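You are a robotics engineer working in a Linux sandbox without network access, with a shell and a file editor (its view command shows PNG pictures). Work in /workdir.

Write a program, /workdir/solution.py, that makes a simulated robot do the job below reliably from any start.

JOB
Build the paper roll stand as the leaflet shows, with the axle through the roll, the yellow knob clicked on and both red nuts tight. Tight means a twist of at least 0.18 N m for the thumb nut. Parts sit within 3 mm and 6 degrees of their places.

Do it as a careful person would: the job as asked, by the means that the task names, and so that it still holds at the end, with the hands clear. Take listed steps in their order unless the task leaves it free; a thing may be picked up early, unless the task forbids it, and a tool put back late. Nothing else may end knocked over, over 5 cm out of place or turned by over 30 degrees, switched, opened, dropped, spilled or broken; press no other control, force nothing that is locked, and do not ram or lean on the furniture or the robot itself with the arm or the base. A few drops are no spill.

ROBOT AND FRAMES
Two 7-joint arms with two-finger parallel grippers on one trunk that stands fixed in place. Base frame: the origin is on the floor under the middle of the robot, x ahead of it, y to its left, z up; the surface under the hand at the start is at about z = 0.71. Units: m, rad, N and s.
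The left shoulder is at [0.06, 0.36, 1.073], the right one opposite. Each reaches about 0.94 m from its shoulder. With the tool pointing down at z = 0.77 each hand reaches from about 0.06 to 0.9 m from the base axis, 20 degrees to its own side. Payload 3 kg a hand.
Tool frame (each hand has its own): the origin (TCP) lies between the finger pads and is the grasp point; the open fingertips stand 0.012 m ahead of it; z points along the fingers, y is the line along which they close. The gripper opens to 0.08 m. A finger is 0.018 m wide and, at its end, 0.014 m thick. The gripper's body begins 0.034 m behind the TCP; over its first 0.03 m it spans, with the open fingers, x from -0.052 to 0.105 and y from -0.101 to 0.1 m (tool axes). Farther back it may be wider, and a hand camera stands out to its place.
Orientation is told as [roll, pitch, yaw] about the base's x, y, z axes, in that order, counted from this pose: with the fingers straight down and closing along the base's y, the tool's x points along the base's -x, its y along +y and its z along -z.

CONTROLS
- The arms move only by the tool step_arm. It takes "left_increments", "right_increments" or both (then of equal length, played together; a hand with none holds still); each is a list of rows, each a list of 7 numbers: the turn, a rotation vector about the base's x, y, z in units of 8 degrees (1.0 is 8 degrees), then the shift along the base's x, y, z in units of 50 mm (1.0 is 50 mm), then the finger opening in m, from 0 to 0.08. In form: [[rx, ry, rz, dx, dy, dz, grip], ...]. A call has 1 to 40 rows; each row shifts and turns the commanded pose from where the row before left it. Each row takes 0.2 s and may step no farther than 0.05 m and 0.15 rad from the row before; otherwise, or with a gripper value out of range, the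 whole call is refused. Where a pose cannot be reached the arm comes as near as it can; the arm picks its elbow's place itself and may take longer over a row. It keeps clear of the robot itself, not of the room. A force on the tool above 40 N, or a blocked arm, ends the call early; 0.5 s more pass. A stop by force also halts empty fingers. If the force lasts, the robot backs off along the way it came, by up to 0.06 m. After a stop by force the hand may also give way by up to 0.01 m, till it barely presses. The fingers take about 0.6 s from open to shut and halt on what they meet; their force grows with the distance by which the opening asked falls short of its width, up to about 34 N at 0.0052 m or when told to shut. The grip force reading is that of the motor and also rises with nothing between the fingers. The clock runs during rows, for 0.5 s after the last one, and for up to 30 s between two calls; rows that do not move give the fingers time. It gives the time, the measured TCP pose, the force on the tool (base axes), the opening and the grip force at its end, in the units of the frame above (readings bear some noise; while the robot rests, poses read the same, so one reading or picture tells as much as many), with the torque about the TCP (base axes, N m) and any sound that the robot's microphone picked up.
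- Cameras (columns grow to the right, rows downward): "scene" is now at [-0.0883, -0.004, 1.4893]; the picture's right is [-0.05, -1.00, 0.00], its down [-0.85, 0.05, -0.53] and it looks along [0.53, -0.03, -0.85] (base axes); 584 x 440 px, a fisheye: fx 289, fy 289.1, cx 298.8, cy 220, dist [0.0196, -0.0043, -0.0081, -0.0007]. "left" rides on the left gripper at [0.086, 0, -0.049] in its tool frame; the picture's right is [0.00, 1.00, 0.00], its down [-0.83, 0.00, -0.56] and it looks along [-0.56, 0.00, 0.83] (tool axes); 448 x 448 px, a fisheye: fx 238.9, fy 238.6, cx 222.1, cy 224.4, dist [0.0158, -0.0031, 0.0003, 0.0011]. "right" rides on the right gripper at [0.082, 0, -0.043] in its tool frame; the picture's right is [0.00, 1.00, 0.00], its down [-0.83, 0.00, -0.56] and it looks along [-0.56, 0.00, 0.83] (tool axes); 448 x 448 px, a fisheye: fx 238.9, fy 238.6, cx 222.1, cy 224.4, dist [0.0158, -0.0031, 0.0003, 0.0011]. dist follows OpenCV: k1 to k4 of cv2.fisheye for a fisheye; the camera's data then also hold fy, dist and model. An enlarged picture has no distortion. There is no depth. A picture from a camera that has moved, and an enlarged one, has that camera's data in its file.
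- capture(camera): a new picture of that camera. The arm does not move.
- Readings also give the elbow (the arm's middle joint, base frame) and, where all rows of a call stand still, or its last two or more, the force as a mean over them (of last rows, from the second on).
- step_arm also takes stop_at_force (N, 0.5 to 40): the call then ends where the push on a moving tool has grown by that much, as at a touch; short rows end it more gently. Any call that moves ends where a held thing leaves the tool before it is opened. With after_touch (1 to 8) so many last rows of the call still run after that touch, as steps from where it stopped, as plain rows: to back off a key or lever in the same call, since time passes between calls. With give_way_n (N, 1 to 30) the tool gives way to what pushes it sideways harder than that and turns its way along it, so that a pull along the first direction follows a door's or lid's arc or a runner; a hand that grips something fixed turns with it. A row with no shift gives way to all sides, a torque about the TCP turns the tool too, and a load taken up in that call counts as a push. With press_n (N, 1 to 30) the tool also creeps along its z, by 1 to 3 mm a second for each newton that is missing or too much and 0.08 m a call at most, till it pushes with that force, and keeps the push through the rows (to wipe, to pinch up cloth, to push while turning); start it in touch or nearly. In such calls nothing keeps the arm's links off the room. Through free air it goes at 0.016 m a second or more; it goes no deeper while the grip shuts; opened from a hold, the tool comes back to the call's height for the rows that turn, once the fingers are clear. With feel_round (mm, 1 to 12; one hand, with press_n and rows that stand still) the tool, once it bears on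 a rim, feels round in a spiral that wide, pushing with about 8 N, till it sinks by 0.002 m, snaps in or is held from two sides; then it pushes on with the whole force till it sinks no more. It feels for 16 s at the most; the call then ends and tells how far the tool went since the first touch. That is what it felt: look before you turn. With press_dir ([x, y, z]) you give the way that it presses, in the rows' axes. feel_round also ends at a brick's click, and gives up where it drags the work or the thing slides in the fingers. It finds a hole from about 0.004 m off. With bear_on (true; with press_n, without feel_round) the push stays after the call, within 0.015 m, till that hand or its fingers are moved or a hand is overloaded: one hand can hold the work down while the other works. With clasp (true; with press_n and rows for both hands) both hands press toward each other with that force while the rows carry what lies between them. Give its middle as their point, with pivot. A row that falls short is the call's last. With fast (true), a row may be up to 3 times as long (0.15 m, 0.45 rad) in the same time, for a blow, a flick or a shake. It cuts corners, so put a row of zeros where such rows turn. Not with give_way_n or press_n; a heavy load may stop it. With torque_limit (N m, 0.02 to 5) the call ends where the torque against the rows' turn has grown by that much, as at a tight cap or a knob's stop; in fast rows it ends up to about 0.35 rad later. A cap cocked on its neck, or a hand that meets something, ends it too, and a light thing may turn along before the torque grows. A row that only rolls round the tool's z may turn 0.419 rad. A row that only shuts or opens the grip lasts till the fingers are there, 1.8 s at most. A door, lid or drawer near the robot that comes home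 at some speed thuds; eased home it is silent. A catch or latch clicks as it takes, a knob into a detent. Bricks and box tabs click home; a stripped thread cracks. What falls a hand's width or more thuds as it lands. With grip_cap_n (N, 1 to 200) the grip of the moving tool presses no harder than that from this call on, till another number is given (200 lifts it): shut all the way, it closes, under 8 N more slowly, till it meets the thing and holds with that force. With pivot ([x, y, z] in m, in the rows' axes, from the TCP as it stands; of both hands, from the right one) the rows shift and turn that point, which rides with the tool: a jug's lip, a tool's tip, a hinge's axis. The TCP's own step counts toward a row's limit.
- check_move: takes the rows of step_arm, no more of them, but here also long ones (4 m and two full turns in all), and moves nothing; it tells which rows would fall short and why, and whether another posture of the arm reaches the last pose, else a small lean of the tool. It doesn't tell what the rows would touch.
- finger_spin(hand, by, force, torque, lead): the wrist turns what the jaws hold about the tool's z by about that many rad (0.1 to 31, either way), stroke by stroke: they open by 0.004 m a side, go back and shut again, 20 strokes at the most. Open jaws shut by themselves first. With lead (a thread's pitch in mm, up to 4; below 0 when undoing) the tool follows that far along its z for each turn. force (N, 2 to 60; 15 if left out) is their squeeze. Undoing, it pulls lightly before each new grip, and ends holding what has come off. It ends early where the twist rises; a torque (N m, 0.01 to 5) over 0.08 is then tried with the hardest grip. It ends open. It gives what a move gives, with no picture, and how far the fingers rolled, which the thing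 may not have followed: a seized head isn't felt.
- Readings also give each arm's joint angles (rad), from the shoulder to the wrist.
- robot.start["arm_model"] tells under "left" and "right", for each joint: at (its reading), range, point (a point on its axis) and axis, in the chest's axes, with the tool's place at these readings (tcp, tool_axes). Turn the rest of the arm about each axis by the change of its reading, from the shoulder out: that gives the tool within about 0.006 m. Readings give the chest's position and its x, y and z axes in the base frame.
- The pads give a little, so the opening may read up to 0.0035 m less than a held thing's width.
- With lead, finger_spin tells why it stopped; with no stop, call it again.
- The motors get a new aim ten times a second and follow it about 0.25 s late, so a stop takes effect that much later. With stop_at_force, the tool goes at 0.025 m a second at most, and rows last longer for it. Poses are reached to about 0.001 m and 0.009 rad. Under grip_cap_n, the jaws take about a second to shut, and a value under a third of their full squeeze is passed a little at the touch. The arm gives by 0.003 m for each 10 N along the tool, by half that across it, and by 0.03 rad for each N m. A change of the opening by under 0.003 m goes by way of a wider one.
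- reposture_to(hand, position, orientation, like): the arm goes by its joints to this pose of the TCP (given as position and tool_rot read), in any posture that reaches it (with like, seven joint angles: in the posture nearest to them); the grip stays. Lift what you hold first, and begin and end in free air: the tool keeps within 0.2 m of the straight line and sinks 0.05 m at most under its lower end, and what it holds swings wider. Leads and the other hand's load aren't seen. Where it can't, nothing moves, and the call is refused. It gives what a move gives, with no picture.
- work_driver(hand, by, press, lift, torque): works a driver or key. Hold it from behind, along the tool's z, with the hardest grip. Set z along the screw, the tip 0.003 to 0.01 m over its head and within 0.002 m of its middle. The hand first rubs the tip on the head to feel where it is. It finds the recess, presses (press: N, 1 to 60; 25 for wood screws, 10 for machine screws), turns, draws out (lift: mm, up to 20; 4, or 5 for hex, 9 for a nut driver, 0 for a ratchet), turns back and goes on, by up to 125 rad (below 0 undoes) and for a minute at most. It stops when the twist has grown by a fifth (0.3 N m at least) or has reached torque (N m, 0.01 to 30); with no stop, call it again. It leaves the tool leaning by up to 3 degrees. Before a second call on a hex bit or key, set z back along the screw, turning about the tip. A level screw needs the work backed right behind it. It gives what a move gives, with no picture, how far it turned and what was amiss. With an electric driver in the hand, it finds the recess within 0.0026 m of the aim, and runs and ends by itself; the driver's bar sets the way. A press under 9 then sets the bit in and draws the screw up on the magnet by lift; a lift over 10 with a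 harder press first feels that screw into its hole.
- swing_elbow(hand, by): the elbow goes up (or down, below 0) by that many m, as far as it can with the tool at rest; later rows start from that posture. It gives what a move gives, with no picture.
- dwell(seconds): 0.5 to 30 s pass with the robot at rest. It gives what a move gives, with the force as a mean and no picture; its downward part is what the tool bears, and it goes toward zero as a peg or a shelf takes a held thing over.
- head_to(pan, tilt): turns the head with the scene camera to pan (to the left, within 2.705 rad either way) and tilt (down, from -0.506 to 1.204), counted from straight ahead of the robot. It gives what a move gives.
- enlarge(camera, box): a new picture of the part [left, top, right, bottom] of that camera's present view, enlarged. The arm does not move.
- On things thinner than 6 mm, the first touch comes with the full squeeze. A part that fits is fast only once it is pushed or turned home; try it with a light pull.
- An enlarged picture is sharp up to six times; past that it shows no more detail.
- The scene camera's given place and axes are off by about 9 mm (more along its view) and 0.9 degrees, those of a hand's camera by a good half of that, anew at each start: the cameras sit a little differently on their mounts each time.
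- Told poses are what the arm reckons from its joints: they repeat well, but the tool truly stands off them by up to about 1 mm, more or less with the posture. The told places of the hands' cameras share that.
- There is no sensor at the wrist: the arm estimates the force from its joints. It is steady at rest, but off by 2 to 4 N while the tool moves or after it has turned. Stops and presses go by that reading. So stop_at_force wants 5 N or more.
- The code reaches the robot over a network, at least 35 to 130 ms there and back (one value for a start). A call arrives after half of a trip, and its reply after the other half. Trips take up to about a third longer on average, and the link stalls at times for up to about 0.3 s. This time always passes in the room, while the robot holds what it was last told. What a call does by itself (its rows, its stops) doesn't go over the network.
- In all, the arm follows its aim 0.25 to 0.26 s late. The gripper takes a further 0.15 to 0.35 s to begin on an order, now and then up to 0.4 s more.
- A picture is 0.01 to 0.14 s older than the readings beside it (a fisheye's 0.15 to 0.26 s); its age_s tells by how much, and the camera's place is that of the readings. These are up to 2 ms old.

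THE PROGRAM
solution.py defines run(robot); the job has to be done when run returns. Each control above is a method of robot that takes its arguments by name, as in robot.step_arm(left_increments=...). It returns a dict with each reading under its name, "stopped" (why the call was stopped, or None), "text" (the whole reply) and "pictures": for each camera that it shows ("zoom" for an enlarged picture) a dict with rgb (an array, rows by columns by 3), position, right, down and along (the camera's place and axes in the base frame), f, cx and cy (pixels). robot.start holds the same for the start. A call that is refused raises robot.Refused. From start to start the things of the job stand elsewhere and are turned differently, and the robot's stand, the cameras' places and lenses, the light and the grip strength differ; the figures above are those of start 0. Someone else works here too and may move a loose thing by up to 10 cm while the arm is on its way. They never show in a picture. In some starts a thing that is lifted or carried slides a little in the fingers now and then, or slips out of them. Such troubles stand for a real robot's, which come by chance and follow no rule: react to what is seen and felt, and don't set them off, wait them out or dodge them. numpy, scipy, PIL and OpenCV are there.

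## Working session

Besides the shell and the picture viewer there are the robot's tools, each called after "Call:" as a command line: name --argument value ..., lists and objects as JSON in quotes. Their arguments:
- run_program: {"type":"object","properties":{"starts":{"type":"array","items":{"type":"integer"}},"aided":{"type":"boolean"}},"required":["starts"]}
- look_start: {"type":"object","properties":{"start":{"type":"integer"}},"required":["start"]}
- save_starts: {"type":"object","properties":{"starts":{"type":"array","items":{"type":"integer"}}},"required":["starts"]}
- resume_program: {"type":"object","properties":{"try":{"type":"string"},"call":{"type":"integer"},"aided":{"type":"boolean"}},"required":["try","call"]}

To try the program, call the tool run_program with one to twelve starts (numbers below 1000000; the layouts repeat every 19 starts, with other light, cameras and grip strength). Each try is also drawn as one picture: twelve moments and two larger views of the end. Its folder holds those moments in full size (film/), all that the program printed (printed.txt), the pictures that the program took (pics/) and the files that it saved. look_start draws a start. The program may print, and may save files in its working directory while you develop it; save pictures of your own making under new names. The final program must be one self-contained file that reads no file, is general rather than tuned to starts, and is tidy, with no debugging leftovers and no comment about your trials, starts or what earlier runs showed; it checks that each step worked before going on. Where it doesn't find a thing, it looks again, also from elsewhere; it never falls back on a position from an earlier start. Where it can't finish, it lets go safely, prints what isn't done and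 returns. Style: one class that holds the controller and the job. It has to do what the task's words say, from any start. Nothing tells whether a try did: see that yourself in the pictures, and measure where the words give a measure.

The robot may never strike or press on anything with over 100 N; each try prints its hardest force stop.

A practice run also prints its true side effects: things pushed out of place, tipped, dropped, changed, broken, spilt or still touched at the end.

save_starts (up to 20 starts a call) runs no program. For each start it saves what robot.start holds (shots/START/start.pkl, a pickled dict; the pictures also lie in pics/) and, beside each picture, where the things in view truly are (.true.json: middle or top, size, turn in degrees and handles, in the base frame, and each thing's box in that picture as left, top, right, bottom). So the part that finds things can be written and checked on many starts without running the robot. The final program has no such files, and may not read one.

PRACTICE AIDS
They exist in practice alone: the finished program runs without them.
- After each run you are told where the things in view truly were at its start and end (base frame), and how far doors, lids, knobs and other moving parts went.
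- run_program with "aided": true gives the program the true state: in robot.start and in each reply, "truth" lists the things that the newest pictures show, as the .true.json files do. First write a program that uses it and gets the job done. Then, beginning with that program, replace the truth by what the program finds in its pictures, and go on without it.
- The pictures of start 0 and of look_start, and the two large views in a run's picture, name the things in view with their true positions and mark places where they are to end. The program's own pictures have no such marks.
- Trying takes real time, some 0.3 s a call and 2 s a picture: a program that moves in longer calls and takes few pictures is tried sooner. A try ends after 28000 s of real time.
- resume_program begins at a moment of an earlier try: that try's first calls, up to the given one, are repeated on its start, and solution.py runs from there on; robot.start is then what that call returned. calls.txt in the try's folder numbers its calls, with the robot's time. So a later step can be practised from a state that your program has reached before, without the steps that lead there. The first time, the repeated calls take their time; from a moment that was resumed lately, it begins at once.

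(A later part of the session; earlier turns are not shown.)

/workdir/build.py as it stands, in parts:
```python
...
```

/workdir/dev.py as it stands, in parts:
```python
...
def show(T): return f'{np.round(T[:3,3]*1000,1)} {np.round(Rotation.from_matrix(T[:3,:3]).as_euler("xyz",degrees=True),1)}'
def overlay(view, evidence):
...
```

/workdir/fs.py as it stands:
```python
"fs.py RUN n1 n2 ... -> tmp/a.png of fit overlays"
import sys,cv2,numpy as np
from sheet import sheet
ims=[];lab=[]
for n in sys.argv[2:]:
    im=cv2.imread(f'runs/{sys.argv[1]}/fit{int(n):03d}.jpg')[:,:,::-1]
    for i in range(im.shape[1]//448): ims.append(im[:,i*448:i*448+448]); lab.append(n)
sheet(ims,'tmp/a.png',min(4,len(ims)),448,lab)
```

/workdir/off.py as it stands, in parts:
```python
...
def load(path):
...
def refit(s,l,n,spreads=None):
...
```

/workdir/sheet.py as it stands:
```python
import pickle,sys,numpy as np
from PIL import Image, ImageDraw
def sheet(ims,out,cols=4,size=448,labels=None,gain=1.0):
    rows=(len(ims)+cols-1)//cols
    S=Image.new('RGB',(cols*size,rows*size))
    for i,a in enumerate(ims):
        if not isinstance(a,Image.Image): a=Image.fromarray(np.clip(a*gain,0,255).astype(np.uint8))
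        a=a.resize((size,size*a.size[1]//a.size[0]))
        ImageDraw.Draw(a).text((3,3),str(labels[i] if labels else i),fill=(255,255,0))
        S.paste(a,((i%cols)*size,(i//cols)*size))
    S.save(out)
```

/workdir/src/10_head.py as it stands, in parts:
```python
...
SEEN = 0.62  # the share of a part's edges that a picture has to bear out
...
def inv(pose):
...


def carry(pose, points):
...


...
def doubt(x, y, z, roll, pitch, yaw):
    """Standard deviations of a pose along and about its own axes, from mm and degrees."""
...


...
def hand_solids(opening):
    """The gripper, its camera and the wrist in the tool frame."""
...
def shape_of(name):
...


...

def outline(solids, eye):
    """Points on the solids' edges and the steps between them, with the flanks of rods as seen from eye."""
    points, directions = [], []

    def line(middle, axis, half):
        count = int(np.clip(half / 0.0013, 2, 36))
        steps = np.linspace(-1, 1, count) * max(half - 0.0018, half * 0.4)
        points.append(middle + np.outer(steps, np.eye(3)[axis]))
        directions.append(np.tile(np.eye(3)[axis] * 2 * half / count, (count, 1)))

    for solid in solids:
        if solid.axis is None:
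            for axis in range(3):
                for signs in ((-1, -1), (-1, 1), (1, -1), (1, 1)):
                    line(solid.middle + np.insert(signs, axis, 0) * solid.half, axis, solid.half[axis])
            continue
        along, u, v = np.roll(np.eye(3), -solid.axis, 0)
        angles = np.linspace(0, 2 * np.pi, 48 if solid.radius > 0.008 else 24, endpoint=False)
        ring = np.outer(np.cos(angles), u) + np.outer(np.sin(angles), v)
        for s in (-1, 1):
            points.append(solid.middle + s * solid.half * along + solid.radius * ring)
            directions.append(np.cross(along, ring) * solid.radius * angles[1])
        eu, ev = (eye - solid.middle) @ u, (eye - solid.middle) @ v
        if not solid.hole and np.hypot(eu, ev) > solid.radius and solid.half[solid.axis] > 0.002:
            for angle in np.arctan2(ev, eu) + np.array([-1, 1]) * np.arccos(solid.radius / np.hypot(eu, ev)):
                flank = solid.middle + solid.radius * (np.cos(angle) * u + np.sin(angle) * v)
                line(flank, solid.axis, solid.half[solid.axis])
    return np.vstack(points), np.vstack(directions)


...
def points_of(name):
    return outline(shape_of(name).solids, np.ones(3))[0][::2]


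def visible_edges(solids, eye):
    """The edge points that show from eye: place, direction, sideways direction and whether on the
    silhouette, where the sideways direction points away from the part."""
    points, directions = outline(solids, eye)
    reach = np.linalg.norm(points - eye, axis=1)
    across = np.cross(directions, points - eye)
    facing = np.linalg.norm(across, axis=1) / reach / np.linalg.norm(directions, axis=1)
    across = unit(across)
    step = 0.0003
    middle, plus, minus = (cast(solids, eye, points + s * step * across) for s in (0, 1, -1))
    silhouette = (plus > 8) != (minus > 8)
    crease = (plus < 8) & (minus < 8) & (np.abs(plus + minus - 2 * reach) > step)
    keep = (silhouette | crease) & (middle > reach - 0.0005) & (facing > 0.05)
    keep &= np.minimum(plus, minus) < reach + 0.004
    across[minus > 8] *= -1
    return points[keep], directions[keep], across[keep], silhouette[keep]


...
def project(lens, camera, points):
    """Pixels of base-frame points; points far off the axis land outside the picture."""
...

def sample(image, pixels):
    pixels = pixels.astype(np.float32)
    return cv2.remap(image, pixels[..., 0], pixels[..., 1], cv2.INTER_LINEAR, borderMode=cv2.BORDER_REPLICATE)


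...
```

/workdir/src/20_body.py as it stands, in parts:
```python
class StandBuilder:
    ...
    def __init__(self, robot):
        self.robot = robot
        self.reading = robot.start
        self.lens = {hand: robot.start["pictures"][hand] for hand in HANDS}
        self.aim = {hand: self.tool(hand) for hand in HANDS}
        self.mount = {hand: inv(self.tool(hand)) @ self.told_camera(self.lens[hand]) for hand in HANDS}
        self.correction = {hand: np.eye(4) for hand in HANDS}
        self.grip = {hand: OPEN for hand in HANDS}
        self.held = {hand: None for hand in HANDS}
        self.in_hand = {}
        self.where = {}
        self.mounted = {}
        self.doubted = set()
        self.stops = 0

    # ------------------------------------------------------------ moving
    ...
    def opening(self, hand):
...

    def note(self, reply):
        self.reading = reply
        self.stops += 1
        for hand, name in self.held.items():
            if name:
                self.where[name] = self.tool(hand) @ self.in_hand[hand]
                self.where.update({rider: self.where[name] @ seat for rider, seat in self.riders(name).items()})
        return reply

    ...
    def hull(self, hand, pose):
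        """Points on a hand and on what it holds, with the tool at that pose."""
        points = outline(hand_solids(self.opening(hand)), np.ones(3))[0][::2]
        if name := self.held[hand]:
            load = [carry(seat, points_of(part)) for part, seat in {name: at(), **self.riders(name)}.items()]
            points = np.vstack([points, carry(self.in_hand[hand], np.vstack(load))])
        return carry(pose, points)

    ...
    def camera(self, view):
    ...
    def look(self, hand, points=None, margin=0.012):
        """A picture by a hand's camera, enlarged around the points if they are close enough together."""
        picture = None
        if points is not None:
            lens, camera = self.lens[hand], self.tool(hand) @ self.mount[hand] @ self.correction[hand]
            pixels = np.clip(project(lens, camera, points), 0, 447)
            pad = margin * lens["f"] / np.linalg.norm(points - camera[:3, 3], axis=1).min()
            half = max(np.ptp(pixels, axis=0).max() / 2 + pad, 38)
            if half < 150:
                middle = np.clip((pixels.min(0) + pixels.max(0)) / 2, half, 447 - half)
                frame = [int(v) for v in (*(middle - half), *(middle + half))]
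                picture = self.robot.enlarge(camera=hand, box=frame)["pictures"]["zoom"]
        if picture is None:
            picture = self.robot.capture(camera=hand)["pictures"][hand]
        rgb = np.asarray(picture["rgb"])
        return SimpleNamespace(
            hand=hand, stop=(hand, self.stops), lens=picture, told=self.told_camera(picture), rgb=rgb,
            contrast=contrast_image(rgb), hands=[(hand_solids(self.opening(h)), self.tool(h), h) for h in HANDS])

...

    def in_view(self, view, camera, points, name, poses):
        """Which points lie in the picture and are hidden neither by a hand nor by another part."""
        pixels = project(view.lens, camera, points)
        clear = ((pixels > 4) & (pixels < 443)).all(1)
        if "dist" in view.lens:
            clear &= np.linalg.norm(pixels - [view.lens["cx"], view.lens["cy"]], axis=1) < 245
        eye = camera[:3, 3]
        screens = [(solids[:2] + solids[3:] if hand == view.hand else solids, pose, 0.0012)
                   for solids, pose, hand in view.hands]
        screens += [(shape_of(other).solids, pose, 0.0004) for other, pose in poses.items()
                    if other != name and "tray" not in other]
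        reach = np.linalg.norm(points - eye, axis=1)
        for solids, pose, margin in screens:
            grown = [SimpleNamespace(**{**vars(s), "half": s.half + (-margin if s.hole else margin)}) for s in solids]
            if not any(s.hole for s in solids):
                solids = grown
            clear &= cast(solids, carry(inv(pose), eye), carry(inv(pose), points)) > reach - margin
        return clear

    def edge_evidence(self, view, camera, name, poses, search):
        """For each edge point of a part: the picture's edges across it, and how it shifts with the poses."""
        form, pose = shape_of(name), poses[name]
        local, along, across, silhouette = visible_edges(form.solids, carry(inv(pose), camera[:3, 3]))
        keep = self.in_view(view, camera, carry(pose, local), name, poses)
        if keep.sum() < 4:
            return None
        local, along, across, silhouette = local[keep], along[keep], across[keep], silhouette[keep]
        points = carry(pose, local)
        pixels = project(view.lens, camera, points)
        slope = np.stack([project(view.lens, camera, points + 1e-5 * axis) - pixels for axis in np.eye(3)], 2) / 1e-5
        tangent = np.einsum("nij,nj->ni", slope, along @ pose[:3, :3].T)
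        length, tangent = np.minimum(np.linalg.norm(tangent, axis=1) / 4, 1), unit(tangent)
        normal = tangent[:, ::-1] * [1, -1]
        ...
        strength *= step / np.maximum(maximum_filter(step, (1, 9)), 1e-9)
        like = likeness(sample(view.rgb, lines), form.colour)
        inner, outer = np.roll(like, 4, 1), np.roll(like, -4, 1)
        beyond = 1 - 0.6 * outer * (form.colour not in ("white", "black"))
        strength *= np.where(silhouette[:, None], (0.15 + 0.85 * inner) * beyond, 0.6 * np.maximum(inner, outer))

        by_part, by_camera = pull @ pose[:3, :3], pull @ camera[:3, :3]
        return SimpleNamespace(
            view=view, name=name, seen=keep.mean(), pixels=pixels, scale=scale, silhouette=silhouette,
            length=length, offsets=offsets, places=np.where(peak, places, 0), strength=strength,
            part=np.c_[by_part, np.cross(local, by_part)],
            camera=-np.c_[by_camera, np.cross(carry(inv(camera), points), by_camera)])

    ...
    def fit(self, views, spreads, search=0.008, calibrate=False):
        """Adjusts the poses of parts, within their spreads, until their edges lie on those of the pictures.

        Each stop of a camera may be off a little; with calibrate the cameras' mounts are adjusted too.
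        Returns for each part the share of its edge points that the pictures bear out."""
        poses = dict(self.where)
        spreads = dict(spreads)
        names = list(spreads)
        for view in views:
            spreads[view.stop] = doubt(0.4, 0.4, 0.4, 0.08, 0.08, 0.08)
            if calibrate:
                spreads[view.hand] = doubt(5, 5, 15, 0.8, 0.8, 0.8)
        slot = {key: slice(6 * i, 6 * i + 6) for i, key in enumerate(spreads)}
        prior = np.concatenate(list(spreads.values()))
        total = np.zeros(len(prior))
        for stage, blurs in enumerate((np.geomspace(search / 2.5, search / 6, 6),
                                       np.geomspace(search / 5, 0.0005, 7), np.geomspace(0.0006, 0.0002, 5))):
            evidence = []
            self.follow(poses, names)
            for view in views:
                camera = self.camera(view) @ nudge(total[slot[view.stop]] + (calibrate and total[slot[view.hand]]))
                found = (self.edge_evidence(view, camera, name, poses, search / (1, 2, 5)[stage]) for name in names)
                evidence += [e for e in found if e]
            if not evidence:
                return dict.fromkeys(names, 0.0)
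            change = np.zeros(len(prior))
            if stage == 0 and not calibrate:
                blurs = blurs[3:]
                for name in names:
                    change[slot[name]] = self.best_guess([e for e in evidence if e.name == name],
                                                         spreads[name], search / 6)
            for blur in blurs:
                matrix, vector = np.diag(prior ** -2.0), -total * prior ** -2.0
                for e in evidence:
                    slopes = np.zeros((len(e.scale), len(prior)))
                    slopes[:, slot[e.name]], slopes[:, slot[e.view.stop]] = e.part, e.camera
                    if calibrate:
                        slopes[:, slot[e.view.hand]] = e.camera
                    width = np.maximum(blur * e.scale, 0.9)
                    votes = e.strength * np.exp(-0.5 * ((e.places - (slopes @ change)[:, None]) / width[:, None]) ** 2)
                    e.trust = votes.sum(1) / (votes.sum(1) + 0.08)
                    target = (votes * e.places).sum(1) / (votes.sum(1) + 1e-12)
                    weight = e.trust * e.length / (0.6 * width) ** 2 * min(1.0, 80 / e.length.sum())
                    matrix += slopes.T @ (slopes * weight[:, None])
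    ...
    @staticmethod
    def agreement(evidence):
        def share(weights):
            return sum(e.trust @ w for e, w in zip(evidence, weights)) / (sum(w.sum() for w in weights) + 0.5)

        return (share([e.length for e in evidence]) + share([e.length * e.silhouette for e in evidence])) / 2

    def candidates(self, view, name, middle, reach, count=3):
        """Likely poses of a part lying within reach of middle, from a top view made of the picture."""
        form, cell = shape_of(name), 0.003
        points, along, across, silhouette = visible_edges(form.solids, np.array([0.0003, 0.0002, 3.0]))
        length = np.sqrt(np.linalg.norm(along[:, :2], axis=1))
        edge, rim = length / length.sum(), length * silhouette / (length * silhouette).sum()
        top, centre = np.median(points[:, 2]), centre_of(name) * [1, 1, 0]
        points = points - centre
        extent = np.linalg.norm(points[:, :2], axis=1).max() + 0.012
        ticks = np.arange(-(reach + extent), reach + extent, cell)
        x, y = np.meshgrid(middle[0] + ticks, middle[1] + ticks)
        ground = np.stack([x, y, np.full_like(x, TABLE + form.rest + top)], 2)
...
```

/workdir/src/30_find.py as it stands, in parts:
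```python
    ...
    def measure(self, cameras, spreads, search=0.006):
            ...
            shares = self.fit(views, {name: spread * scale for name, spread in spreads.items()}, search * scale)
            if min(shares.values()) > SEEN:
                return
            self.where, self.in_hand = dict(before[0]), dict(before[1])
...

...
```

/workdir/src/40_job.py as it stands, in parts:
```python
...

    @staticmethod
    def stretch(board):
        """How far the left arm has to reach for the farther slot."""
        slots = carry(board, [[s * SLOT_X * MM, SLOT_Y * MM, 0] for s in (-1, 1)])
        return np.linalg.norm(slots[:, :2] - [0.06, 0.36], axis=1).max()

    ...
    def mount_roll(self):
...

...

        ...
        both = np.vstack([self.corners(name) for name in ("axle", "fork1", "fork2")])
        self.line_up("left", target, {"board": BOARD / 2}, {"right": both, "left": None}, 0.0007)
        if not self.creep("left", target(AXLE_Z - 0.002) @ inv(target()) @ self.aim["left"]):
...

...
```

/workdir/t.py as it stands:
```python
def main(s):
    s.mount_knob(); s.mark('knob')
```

View /workdir/tmp/a.png

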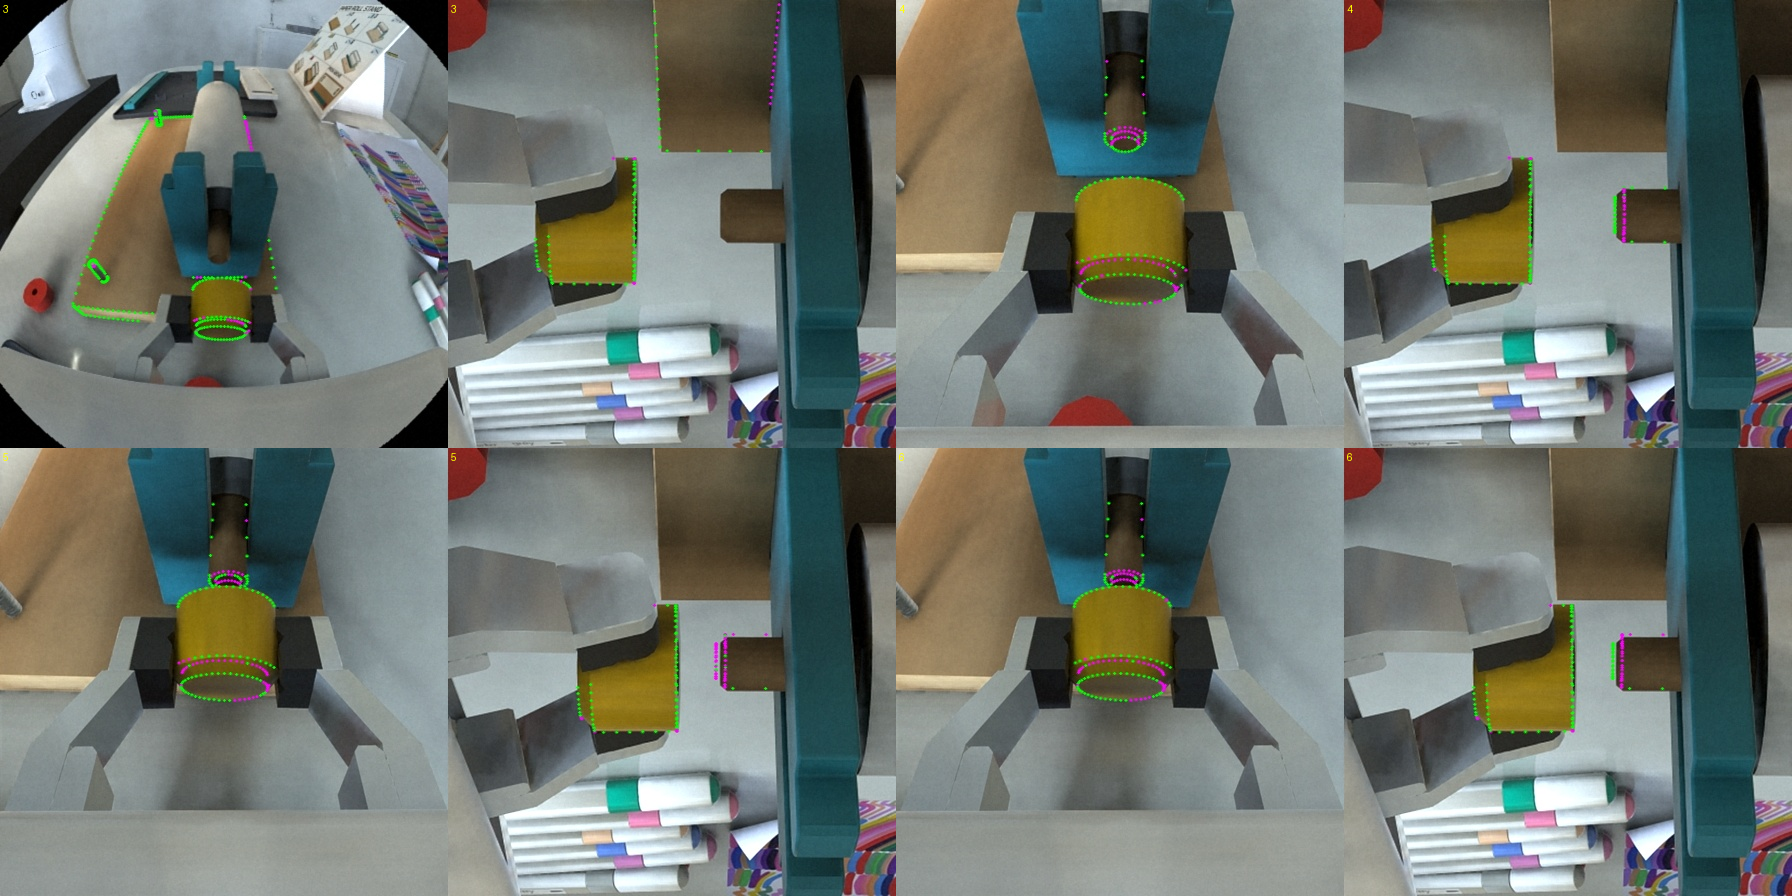

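```bash
cd /workdir && python3 - <<'EOF'
h=open('src/10_head.py').read()
h=h.replace("def outline(solids, eye):","def outline(solids, eye=(1, 1, 1), step=0.006):")
h=h.replace("count = int(np.clip(half / 0.0013, 2, 36))","count = int(np.clip(2 * half / step, 3, 250))")
h=h.replace("max(half - 0.0018, half * 0.4)","max(half - 0.0015, half * 0.4)")
h=h.replace("angles = np.linspace(0, 2 * np.pi, 48 if solid.radius > 0.008 else 24, endpoint=False)","angles = np.linspace(0, 2 * np.pi, int(np.clip(2 * np.pi * solid.radius / step, 16, 120)), endpoint=False)")
h=h.replace("return outline(shape_of(name).solids, np.ones(3))[0][::2]","return outline(shape_of(name).solids)[0]")
old=h[h.index("def visible_edges("):h.index("    reach = np.linalg.norm(points - eye, axis=1)")]
h=h.replace(old,'''def visible_edges(solids, eye, points, directions):
    """Those edge points that show from eye: place, direction, sideways direction and whether on the
    silhouette, where the sideways direction points away from the part."""
''')
h=h.replace('''def sample(image''','''def in_picture(lens, camera, points):
    pixels = project(lens, camera, points)
    lit = "dist" not in lens or np.linalg.norm(pixels - [lens["cx"], lens["cy"]], axis=1) < 245
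    return ((pixels > 4) & (pixels < 443)).all(1) & lit


def sample(image''')
open('src/10_head.py','w').write(h)
b=open('src/20_body.py').read()
b=b.replace("outline(hand_solids(self.opening(hand)), np.ones(3))[0][::2]","outline(hand_solids(self.opening(hand)), step=0.008)[0]")
old=b[b.index("    def in_view("):b.index("        eye = camera[:3, 3]")]
b=b.replace(old,'''    @staticmethod
    def unhidden(view, camera, points, name, poses):
        """Which points of a part are hidden neither by a hand nor by another part."""
        clear = np.ones(len(points), bool)
''')
old=b[b.index("        local, along, across, silhouette = visible_edges(form.solids, carry"):b.index("        if keep.sum() < 4:")]
b=b.replace(old,'''        eye = carry(inv(pose), camera[:3, 3])
        framed = in_picture(view.lens, camera, carry(pose, points_of(name)))
        if framed.sum() < 4:
            return None
        spacing = 5 * np.median(np.linalg.norm(points_of(name)[framed] - eye, axis=1)) / view.lens["f"]
        local, along = outline(form.solids, eye, min(spacing, 0.005))
        inside = in_picture(view.lens, camera, carry(pose, local))
        local, along, across, silhouette = visible_edges(form.solids, eye, local[inside], along[inside])
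        keep = self.unhidden(view, camera, carry(pose, local), name, poses)
''')
b=b.replace("seen=keep.mean(),","seen=keep.mean() * framed.mean(),")
b=b.replace("        points, along, across, silhouette = visible_edges(form.solids, np.array([0.0003, 0.0002, 3.0]))\n","        above = np.array([0.0003, 0.0002, 3.0])\n        points, along, across, silhouette = visible_edges(form.solids, above, *outline(form.solids, above, cell))\n")
b=b.replace("length = np.sqrt(np.linalg.norm(along[:, :2], axis=1))","length = np.linalg.norm(along[:, :2], axis=1)")
b=b.replace('''            spreads[view.stop] = doubt(0.4, 0.4, 0.4, 0.08, 0.08, 0.08)
''','''            spreads[view.stop] = doubt(1, 1, 1, 0.2, 0.2, 0.2) * (0.4 if calibrate else 0.01 if view is views[0] else 1)
''')
b=b.replace("Each stop of a camera may be off a little; with calibrate the cameras' mounts are adjusted too.","The first view sets the frame, the others may be off a little; calibrate adjusts the cameras' mounts too.")
b=b.replace("hand=hand, stop=(hand, self.stops), lens","hand=hand, lens").replace("spreads[view.stop]","spreads[id(view)]").replace("slot[view.stop]","slot[id(view)]").replace("slot[e.view.stop]","slot[id(e.view)]").replace("        self.stops += 1\n","").replace("        self.stops = 0\n","")
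open('src/20_body.py','w').write(b)
j=open('src/40_job.py').read()
j=j.replace('{"right": both, "left": None}','{"left": None, "right": both}')
open('src/40_job.py','w').write(j)
EOF
cat > o5.py <<'EOF'
exec(open('off.py').read())
ims=[]
for r,ns in [a.split(':') for a in sys.argv[1:]]:
    s,l=load('runs/'+r)
    for n in map(int,ns.split(',')):
        t0=time.time(); q=refit(s,l,n); f=l['fits'][n-1]
        print(r,n,f'{time.time()-t0:.2f}s',' | '.join(f'{k} {q[k]:.2f} {show(inv(f["where"][k])@s.where[k])}' for k in q))
        ims+=[overlay(l['views'][i],s.evidence) for i in f['views']]
sheet(ims,'tmp/a.png',min(4,len(ims)),448)
EOF
python3 o5.py 012_start0:1,4,5 010_start0:9,10,11,16,17,21,22 008_start0:17,18,19
```

```text
012_start0 1 0.06s knob 0.69 [ 1.1  2.9 -1.5] [ 0.7 -0.2 -0. ]
012_start0 4 0.07s knob 0.77 [-0.7 -0.6 -0.4] [-0.8  0.1 -0. ] | axle 0.67 [ 1.5 -0.7  0.4] [-0. -0.  0.]
012_start0 5 0.07s knob 0.77 [-0.5 -0.3  0.2] [-0.1 -0.  -0. ] | axle 0.66 [-0. -1.  1.] [-0.  -0.1  0.1]
010_start0 9 0.05s axle 0.88 [-0.4  0.1 -0.1] [-0.   0.4 -0. ] | roll 0.67 [ 0.  -0.2 -0.6] [-0.   0.3 -0.1]
010_start0 10 0.03s axle 0.78 [-0.3 -0.2 -0.3] [-0.   0.3 -0.2] | roll 0.82 [ 0.3  1.3 -0.6] [-0.  -0.3  0.5]
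010_start0 11 0.04s axle 0.79 [ 0.6 -0.2 -1.3] [0.  0.4 0.3] | roll 0.87 [-0.4  0.7  0.6] [-0.  -0.1  0.2]
010_start0 16 0.08s roll 0.89 [ 0.1  0.4 -0.3] [-0.  -0.  -0.1] | board 0.88 [-0.2  0.2 -0.4] [-0.1 -0.   0. ]
010_start0 17 0.11s roll 0.88 [-0.6 -1.  -0.9] [ 0.  -0.2  0.1] | axle 0.75 [-2.9 -0.4  0.4] [0.  2.  1.9] | board 0.84 [ 0.2  0.1 -0.3] [-0.1 -0.   0.1]
010_start0 21 0.03s axle 0.88 [ 0.1 -0.1 -0.2] [0.  0.1 0.1]
010_start0 22 0.04s knob 0.74 [-2.7  0.7 -0.3] [0.6 0.4 0. ] | board 0.88 [-1.3 -0.3 -0.3] [-0. -0.  0.]
008_start0 17 0.05s fork2 0.89 [0.4 0.5 1.4] [ 0.4 -0.1  0. ] | board 0.87 [-0.1  0.5 -2.1] [-0. -0. -0.]
008_start0 18 0.06s fork2 0.82 [-0.2 -0.3 -0.9] [-0.7 -1.  -0.1] | board 0.86 [ 0.1  0.1 -1.1] [-0.   0.2 -0.1]
008_start0 19 0.07s fork2 0.80 [-1.3 -0.  -0.2] [-0.5 -0.6  0.4] | board 0.88 [-0.6 -0.2 -0.4] [ 0.   0.1 -0. ]
```

```bash
cd /workdir && python3 - <<'EOF'
b=open('src/20_body.py').read()
old=b[b.index("    def agreement(evidence):"):b.index("    def candidates(")]
b=b.replace(old,'''    def agreement(evidence):
        """The share of edges that are borne out; it counts less if those that face one way are not."""
        def share(weigh, benefit=0.0):
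            weights = [e.length * weigh(e) for e in evidence]
            borne = sum(e.trust @ w for e, w in zip(evidence, weights))
            return (borne + benefit) / (sum(w.sum() for w in weights) + benefit + 0.5)

        weakest = min(share(lambda e: (e.part[:, axis] / e.scale) ** 2, 2.0) for axis in (0, 1))
        return min((share(lambda e: 1) + share(lambda e: e.silhouette)) / 2, weakest + 0.15)

''')
open('src/20_body.py','w').write(b)
f=open('src/30_find.py').read()
f=f.replace("if min(shares.values()) > SEEN:\n                return","if min(shares.values()) > SEEN - 0.1 / scale:\n                return")
open('src/30_find.py','w').write(f)
EOF
python3 o5.py 012_start0:1,4,5 010_start0:9,10,11,16,17,21,22 008_start0:17,18,19 | cut -c1-150; python3 build.py t.py runs/010_start0/mark_roll.pkl
```

```text
012_start0 1 0.06s knob 0.69 [ 1.1  2.9 -1.5] [ 0.7 -0.2 -0. ]
012_start0 4 0.08s knob 0.77 [-0.7 -0.6 -0.4] [-0.8  0.1 -0. ] | axle 0.64 [ 1.5 -0.7  0.4] [-0. -0.  0.]
012_start0 5 0.08s knob 0.77 [-0.5 -0.3  0.2] [-0.1 -0.  -0. ] | axle 0.61 [-0. -1.  1.] [-0.  -0.1  0.1]
010_start0 9 0.06s axle 0.88 [-0.4  0.1 -0.1] [-0.   0.4 -0. ] | roll 0.67 [ 0.  -0.2 -0.6] [-0.   0.3 -0.1]
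010_start0 10 0.04s axle 0.78 [-0.3 -0.2 -0.3] [-0.   0.3 -0.2] | roll 0.82 [ 0.3  1.3 -0.6] [-0.  -0.3  0.5]
010_start0 11 0.05s axle 0.79 [ 0.6 -0.2 -1.3] [0.  0.4 0.3] | roll 0.87 [-0.4  0.7  0.6] [-0.  -0.1  0.2]
010_start0 16 0.10s roll 0.89 [ 0.1  0.4 -0.3] [-0.  -0.  -0.1] | board 0.88 [-0.2  0.2 -0.4] [-0.1 -0.   0. ]
010_start0 17 0.13s roll 0.88 [-0.6 -1.  -0.9] [ 0.  -0.2  0.1] | axle 0.75 [-2.9 -0.4  0.4] [0.  2.  1.9] | board 0.84 [ 0.2  0.1 -0.3] [-0.1 -0.   0
010_start0 21 0.04s axle 0.88 [ 0.1 -0.1 -0.2] [0.  0.1 0.1]
010_start0 22 0.05s knob 0.74 [-2.7  0.7 -0.3] [0.6 0.4 0. ] | board 0.88 [-1.3 -0.3 -0.3] [-0. -0.  0.]
008_start0 17 0.05s fork2 0.89 [0.4 0.5 1.4] [ 0.4 -0.1  0. ] | board 0.87 [-0.1  0.5 -2.1] [-0. -0. -0.]
008_start0 18 0.06s fork2 0.82 [-0.2 -0.3 -0.9] [-0.7 -1.  -0.1] | board 0.86 [ 0.1  0.1 -1.1] [-0.   0.2 -0.1]
008_start0 19 0.08s fork2 0.80 [-1.3 -0.  -0.2] [-0.5 -0.6  0.4] | board 0.88 [-0.6 -0.2 -0.4] [ 0.   0.1 -0. ]
resume at call 169
```

Call:
resume_program --try "010_start0" --call 169

```text
start 0: the program ran to its end; ended at 312 s after 31 calls; force stops 0; side effects: roll knob is still touched; picture: runs/013_start0/film.png
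truly, at the start (base frame, m): roll stand board middle [0.476, -0.011, 0.731], turned -7.0 degrees; forked side piece middle [0.452, -0.285, 0.72], turned -62.0 degrees; forked side piece middle [0.441, -0.374, 0.72], turned -62.0 degrees; wooden axle middle [0.359, 0.353, 0.729], turned 179.0 degrees; drawing paper roll middle [0.427, 0.353, 0.742], turned 179.0 degrees; pen ledge middle [0.556, 0.392, 0.729], turned 95.0 degrees; paper clamp bar middle [0.309, 0.355, 0.726], turned -91.0 degrees; thumb nut middle [0.34, -0.158, 0.718], turned 0.0 degrees; thumb nut middle [0.489, -0.214, 0.718], turned -143.0 degrees; axle knob middle [0.421, -0.204, 0.72], turned 9.0 degrees; pine green marker cap middle [0.737, -0.291, 0.826], turned -74.0 degrees; small black parts tray middle [0.408, -0.324, 0.715], turned -99.0 degrees; emerald green marker cap middle [0.683, -0.147, 0.716], turned -77.0 degrees; salmon marker cap middle [0.749, -0.28, 0.829], turned -101.0 degrees; rose pink marker cap middle [0.697, -0.139, 0.716], turned -79.0 degrees; yellow marker cap middle [0.762, -0.272, 0.825], turned -96.0 degrees
truly, at the end (base frame, m): roll stand board middle [0.455, -0.011, 0.731], turned -87.0 degrees; forked side piece middle [0.496, -0.125, 0.769], turned 92.0 degrees; forked side piece middle [0.485, 0.105, 0.769], turned 92.0 degrees; wooden axle middle [0.49, -0.004, 0.775], turned 3.0 degrees; drawing paper roll middle [0.49, -0.01, 0.771], turned -177.0 degrees; pen ledge middle [0.556, 0.392, 0.729], turned 95.0 degrees; paper clamp bar middle [0.31, 0.355, 0.726], turned -91.0 degrees; thumb nut middle [0.34, -0.158, 0.718], turned 0.0 degrees; thumb nut middle [0.489, -0.214, 0.718], turned -143.0 degrees; axle knob middle [0.497, -0.164, 0.777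], turned -176.0 degrees; small black parts tray middle [0.409, -0.324, 0.715], turned -99.0 degrees; emerald green marker cap middle [0.683, -0.147, 0.716], turned -77.0 degrees; rose pink marker cap middle [0.697, -0.139, 0.716], turned -79.0 degrees; emerald green marker middle [0.695, -0.201, 0.716], turned -79.0 degrees; rose pink marker middle [0.708, -0.193, 0.716], turned -77.0 degrees; peach marker cap middle [0.714, -0.158, 0.716], turned -77.0 degrees
 fit 1 #174 v[0] knob 0.69 [ 1.1  2.8 -1.7] [ 0.6 -0.1 -0. ]
 fit 2 #177 v[1] knob 0.65 [0.  0.1 0.3] [ 0. -0. -0.]
 #179 t=286 step_arm {'stop_at_force': 9} r [ 422.1 -203.   725.4] F[-2.1  1.1 -0.8] T[-0.13 -0.18 -0.15] o46.0 
 fit 3 #188 v[2, 3] knob 0.75 [-1.7 -0.7 -0.2] [ 2.7 -1.6 -0. ] | board 0.77 [-1.9 -1.   0.4] [0.1 0.2 0.1]
 fit 4 #190 v[4, 5] knob 0.71 [ 0.6 -0.2  0. ] [-0.7  0.2 -0. ] | axle 0.62 [ 2.1 -0.1 -0.6] [0.  0.1 0.1]
 fit 5 #194 v[6, 7] knob 0.73 [-0.7  0.6  0.4] [0.1 0.3 0. ] | axle 0.66 [ 0.2 -0.1  1.2] [-0.  -0.1  0.1]
 fit 6 #197 v[8, 9] knob 0.70 [ 0.2 -0.2  0.1] [ 0.3 -0.3 -0. ] | axle 0.69 [-0.  -0.5  0.1] [0.  0.1 0. ]
 fit 7 #200 v[10, 11] knob 0.72 [-0.4  0.2 -0.2] [0.1 0.5 0. ] | axle 0.35 [ 1.  -0.   0.6] [ 0.  -0.1 -0. ]
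 fit 8 #200 v[10, 11] knob 0.71 [-0.4  0.1 -0.2] [0.1 0.5 0. ] | axle 0.46 [ 1.6 -0.7  1.5] [0.  0.2 0.1]
Traceback (most recent call last):
  File "solution.py", line 1120, in main
    s.mount_knob(); s.mark('knob')
    ~~~~~~~~~~~~^^
  File "solution.py", line 1044, in mount_knob
    self.line_up("right", target, {"axle": doubt(2, 0.7, 0.7, 0.1, 0.1, 0.1)}, {"right": tip, "left": tip})
    ~~~~~~~~~~~~^^^^^^^^^^^^^^^^^^^^^^^^^^^^^^^^^^^^^^^^^^^^^^^^^^^^^^^^^^^^^^^^^^^^^^^^^^^^^^^^^^^^^^^^^^^
  File "solution.py", line 837, in line_up
    self.measure(cameras, {name: doubt(2, 2, 2, 2, 2, 2) / (1 + attempt), **others})
    ~~~~~~~~~~~~^^^^^^^^^^^^^^^^^^^^^^^^^^^^^^^^^^^^^^^^^^^^^^^^^^^^^^^^^^^^^^^^^^^^
  File "solution.py", line 792, in measure
    raise RuntimeError(f"the {min(shares, key=shares.get)} is not where it was")
RuntimeError: the axle is not where it was
```

```bash
cd /workdir && head -c 3800 runs/013_start0/printed.txt
```

```text
 fit 1 #174 v[0] knob 0.69 [ 1.1  2.8 -1.7] [ 0.6 -0.1 -0. ]
 fit 2 #177 v[1] knob 0.65 [0.  0.1 0.3] [ 0. -0. -0.]
 #179 t=286 step_arm {'stop_at_force': 9} r [ 422.1 -203.   725.4] F[-2.1  1.1 -0.8] T[-0.13 -0.18 -0.15] o46.0 
 fit 3 #188 v[2, 3] knob 0.75 [-1.7 -0.7 -0.2] [ 2.7 -1.6 -0. ] | board 0.77 [-1.9 -1.   0.4] [0.1 0.2 0.1]
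 fit 4 #190 v[4, 5] knob 0.71 [ 0.6 -0.2  0. ] [-0.7  0.2 -0. ] | axle 0.62 [ 2.1 -0.1 -0.6] [0.  0.1 0.1]
 fit 5 #194 v[6, 7] knob 0.73 [-0.7  0.6  0.4] [0.1 0.3 0. ] | axle 0.66 [ 0.2 -0.1  1.2] [-0.  -0.1  0.1]
 fit 6 #197 v[8, 9] knob 0.70 [ 0.2 -0.2  0.1] [ 0.3 -0.3 -0. ] | axle 0.69 [-0.  -0.5  0.1] [0.  0.1 0. ]
 fit 7 #200 v[10, 11] knob 0.72 [-0.4  0.2 -0.2] [0.1 0.5 0. ] | axle 0.35 [ 1.  -0.   0.6] [ 0.  -0.1 -0. ]
 fit 8 #200 v[10, 11] knob 0.71 [-0.4  0.1 -0.2] [0.1 0.5 0. ] | axle 0.46 [ 1.6 -0.7  1.5] [0.  0.2 0.1]
Traceback (most recent call last):
  File "solution.py", line 1120, in main
    s.mount_knob(); s.mark('knob')
    ~~~~~~~~~~~~^^
  File "solution.py", line 1044, in mount_knob
    self.line_up("right", target, {"axle": doubt(2, 0.7, 0.7, 0.1, 0.1, 0.1)}, {"right": tip, "left": tip})
    ~~~~~~~~~~~~^^^^^^^^^^^^^^^^^^^^^^^^^^^^^^^^^^^^^^^^^^^^^^^^^^^^^^^^^^^^^^^^^^^^^^^^^^^^^^^^^^^^^^^^^^^
  File "solution.py", line 837, in line_up
    self.measure(cameras, {name: doubt(2, 2, 2, 2, 2, 2) / (1 + attempt), **others})
    ~~~~~~~~~~~~^^^^^^^^^^^^^^^^^^^^^^^^^^^^^^^^^^^^^^^^^^^^^^^^^^^^^^^^^^^^^^^^^^^^
  File "solution.py", line 792, in measure
    raise RuntimeError(f"the {min(shares, key=shares.get)} is not where it was")
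RuntimeError: the axle is not where it was
```

```bash
cd /workdir && python3 fs.py 013_start0 4 5 6 7
```

```text
(no output)
```

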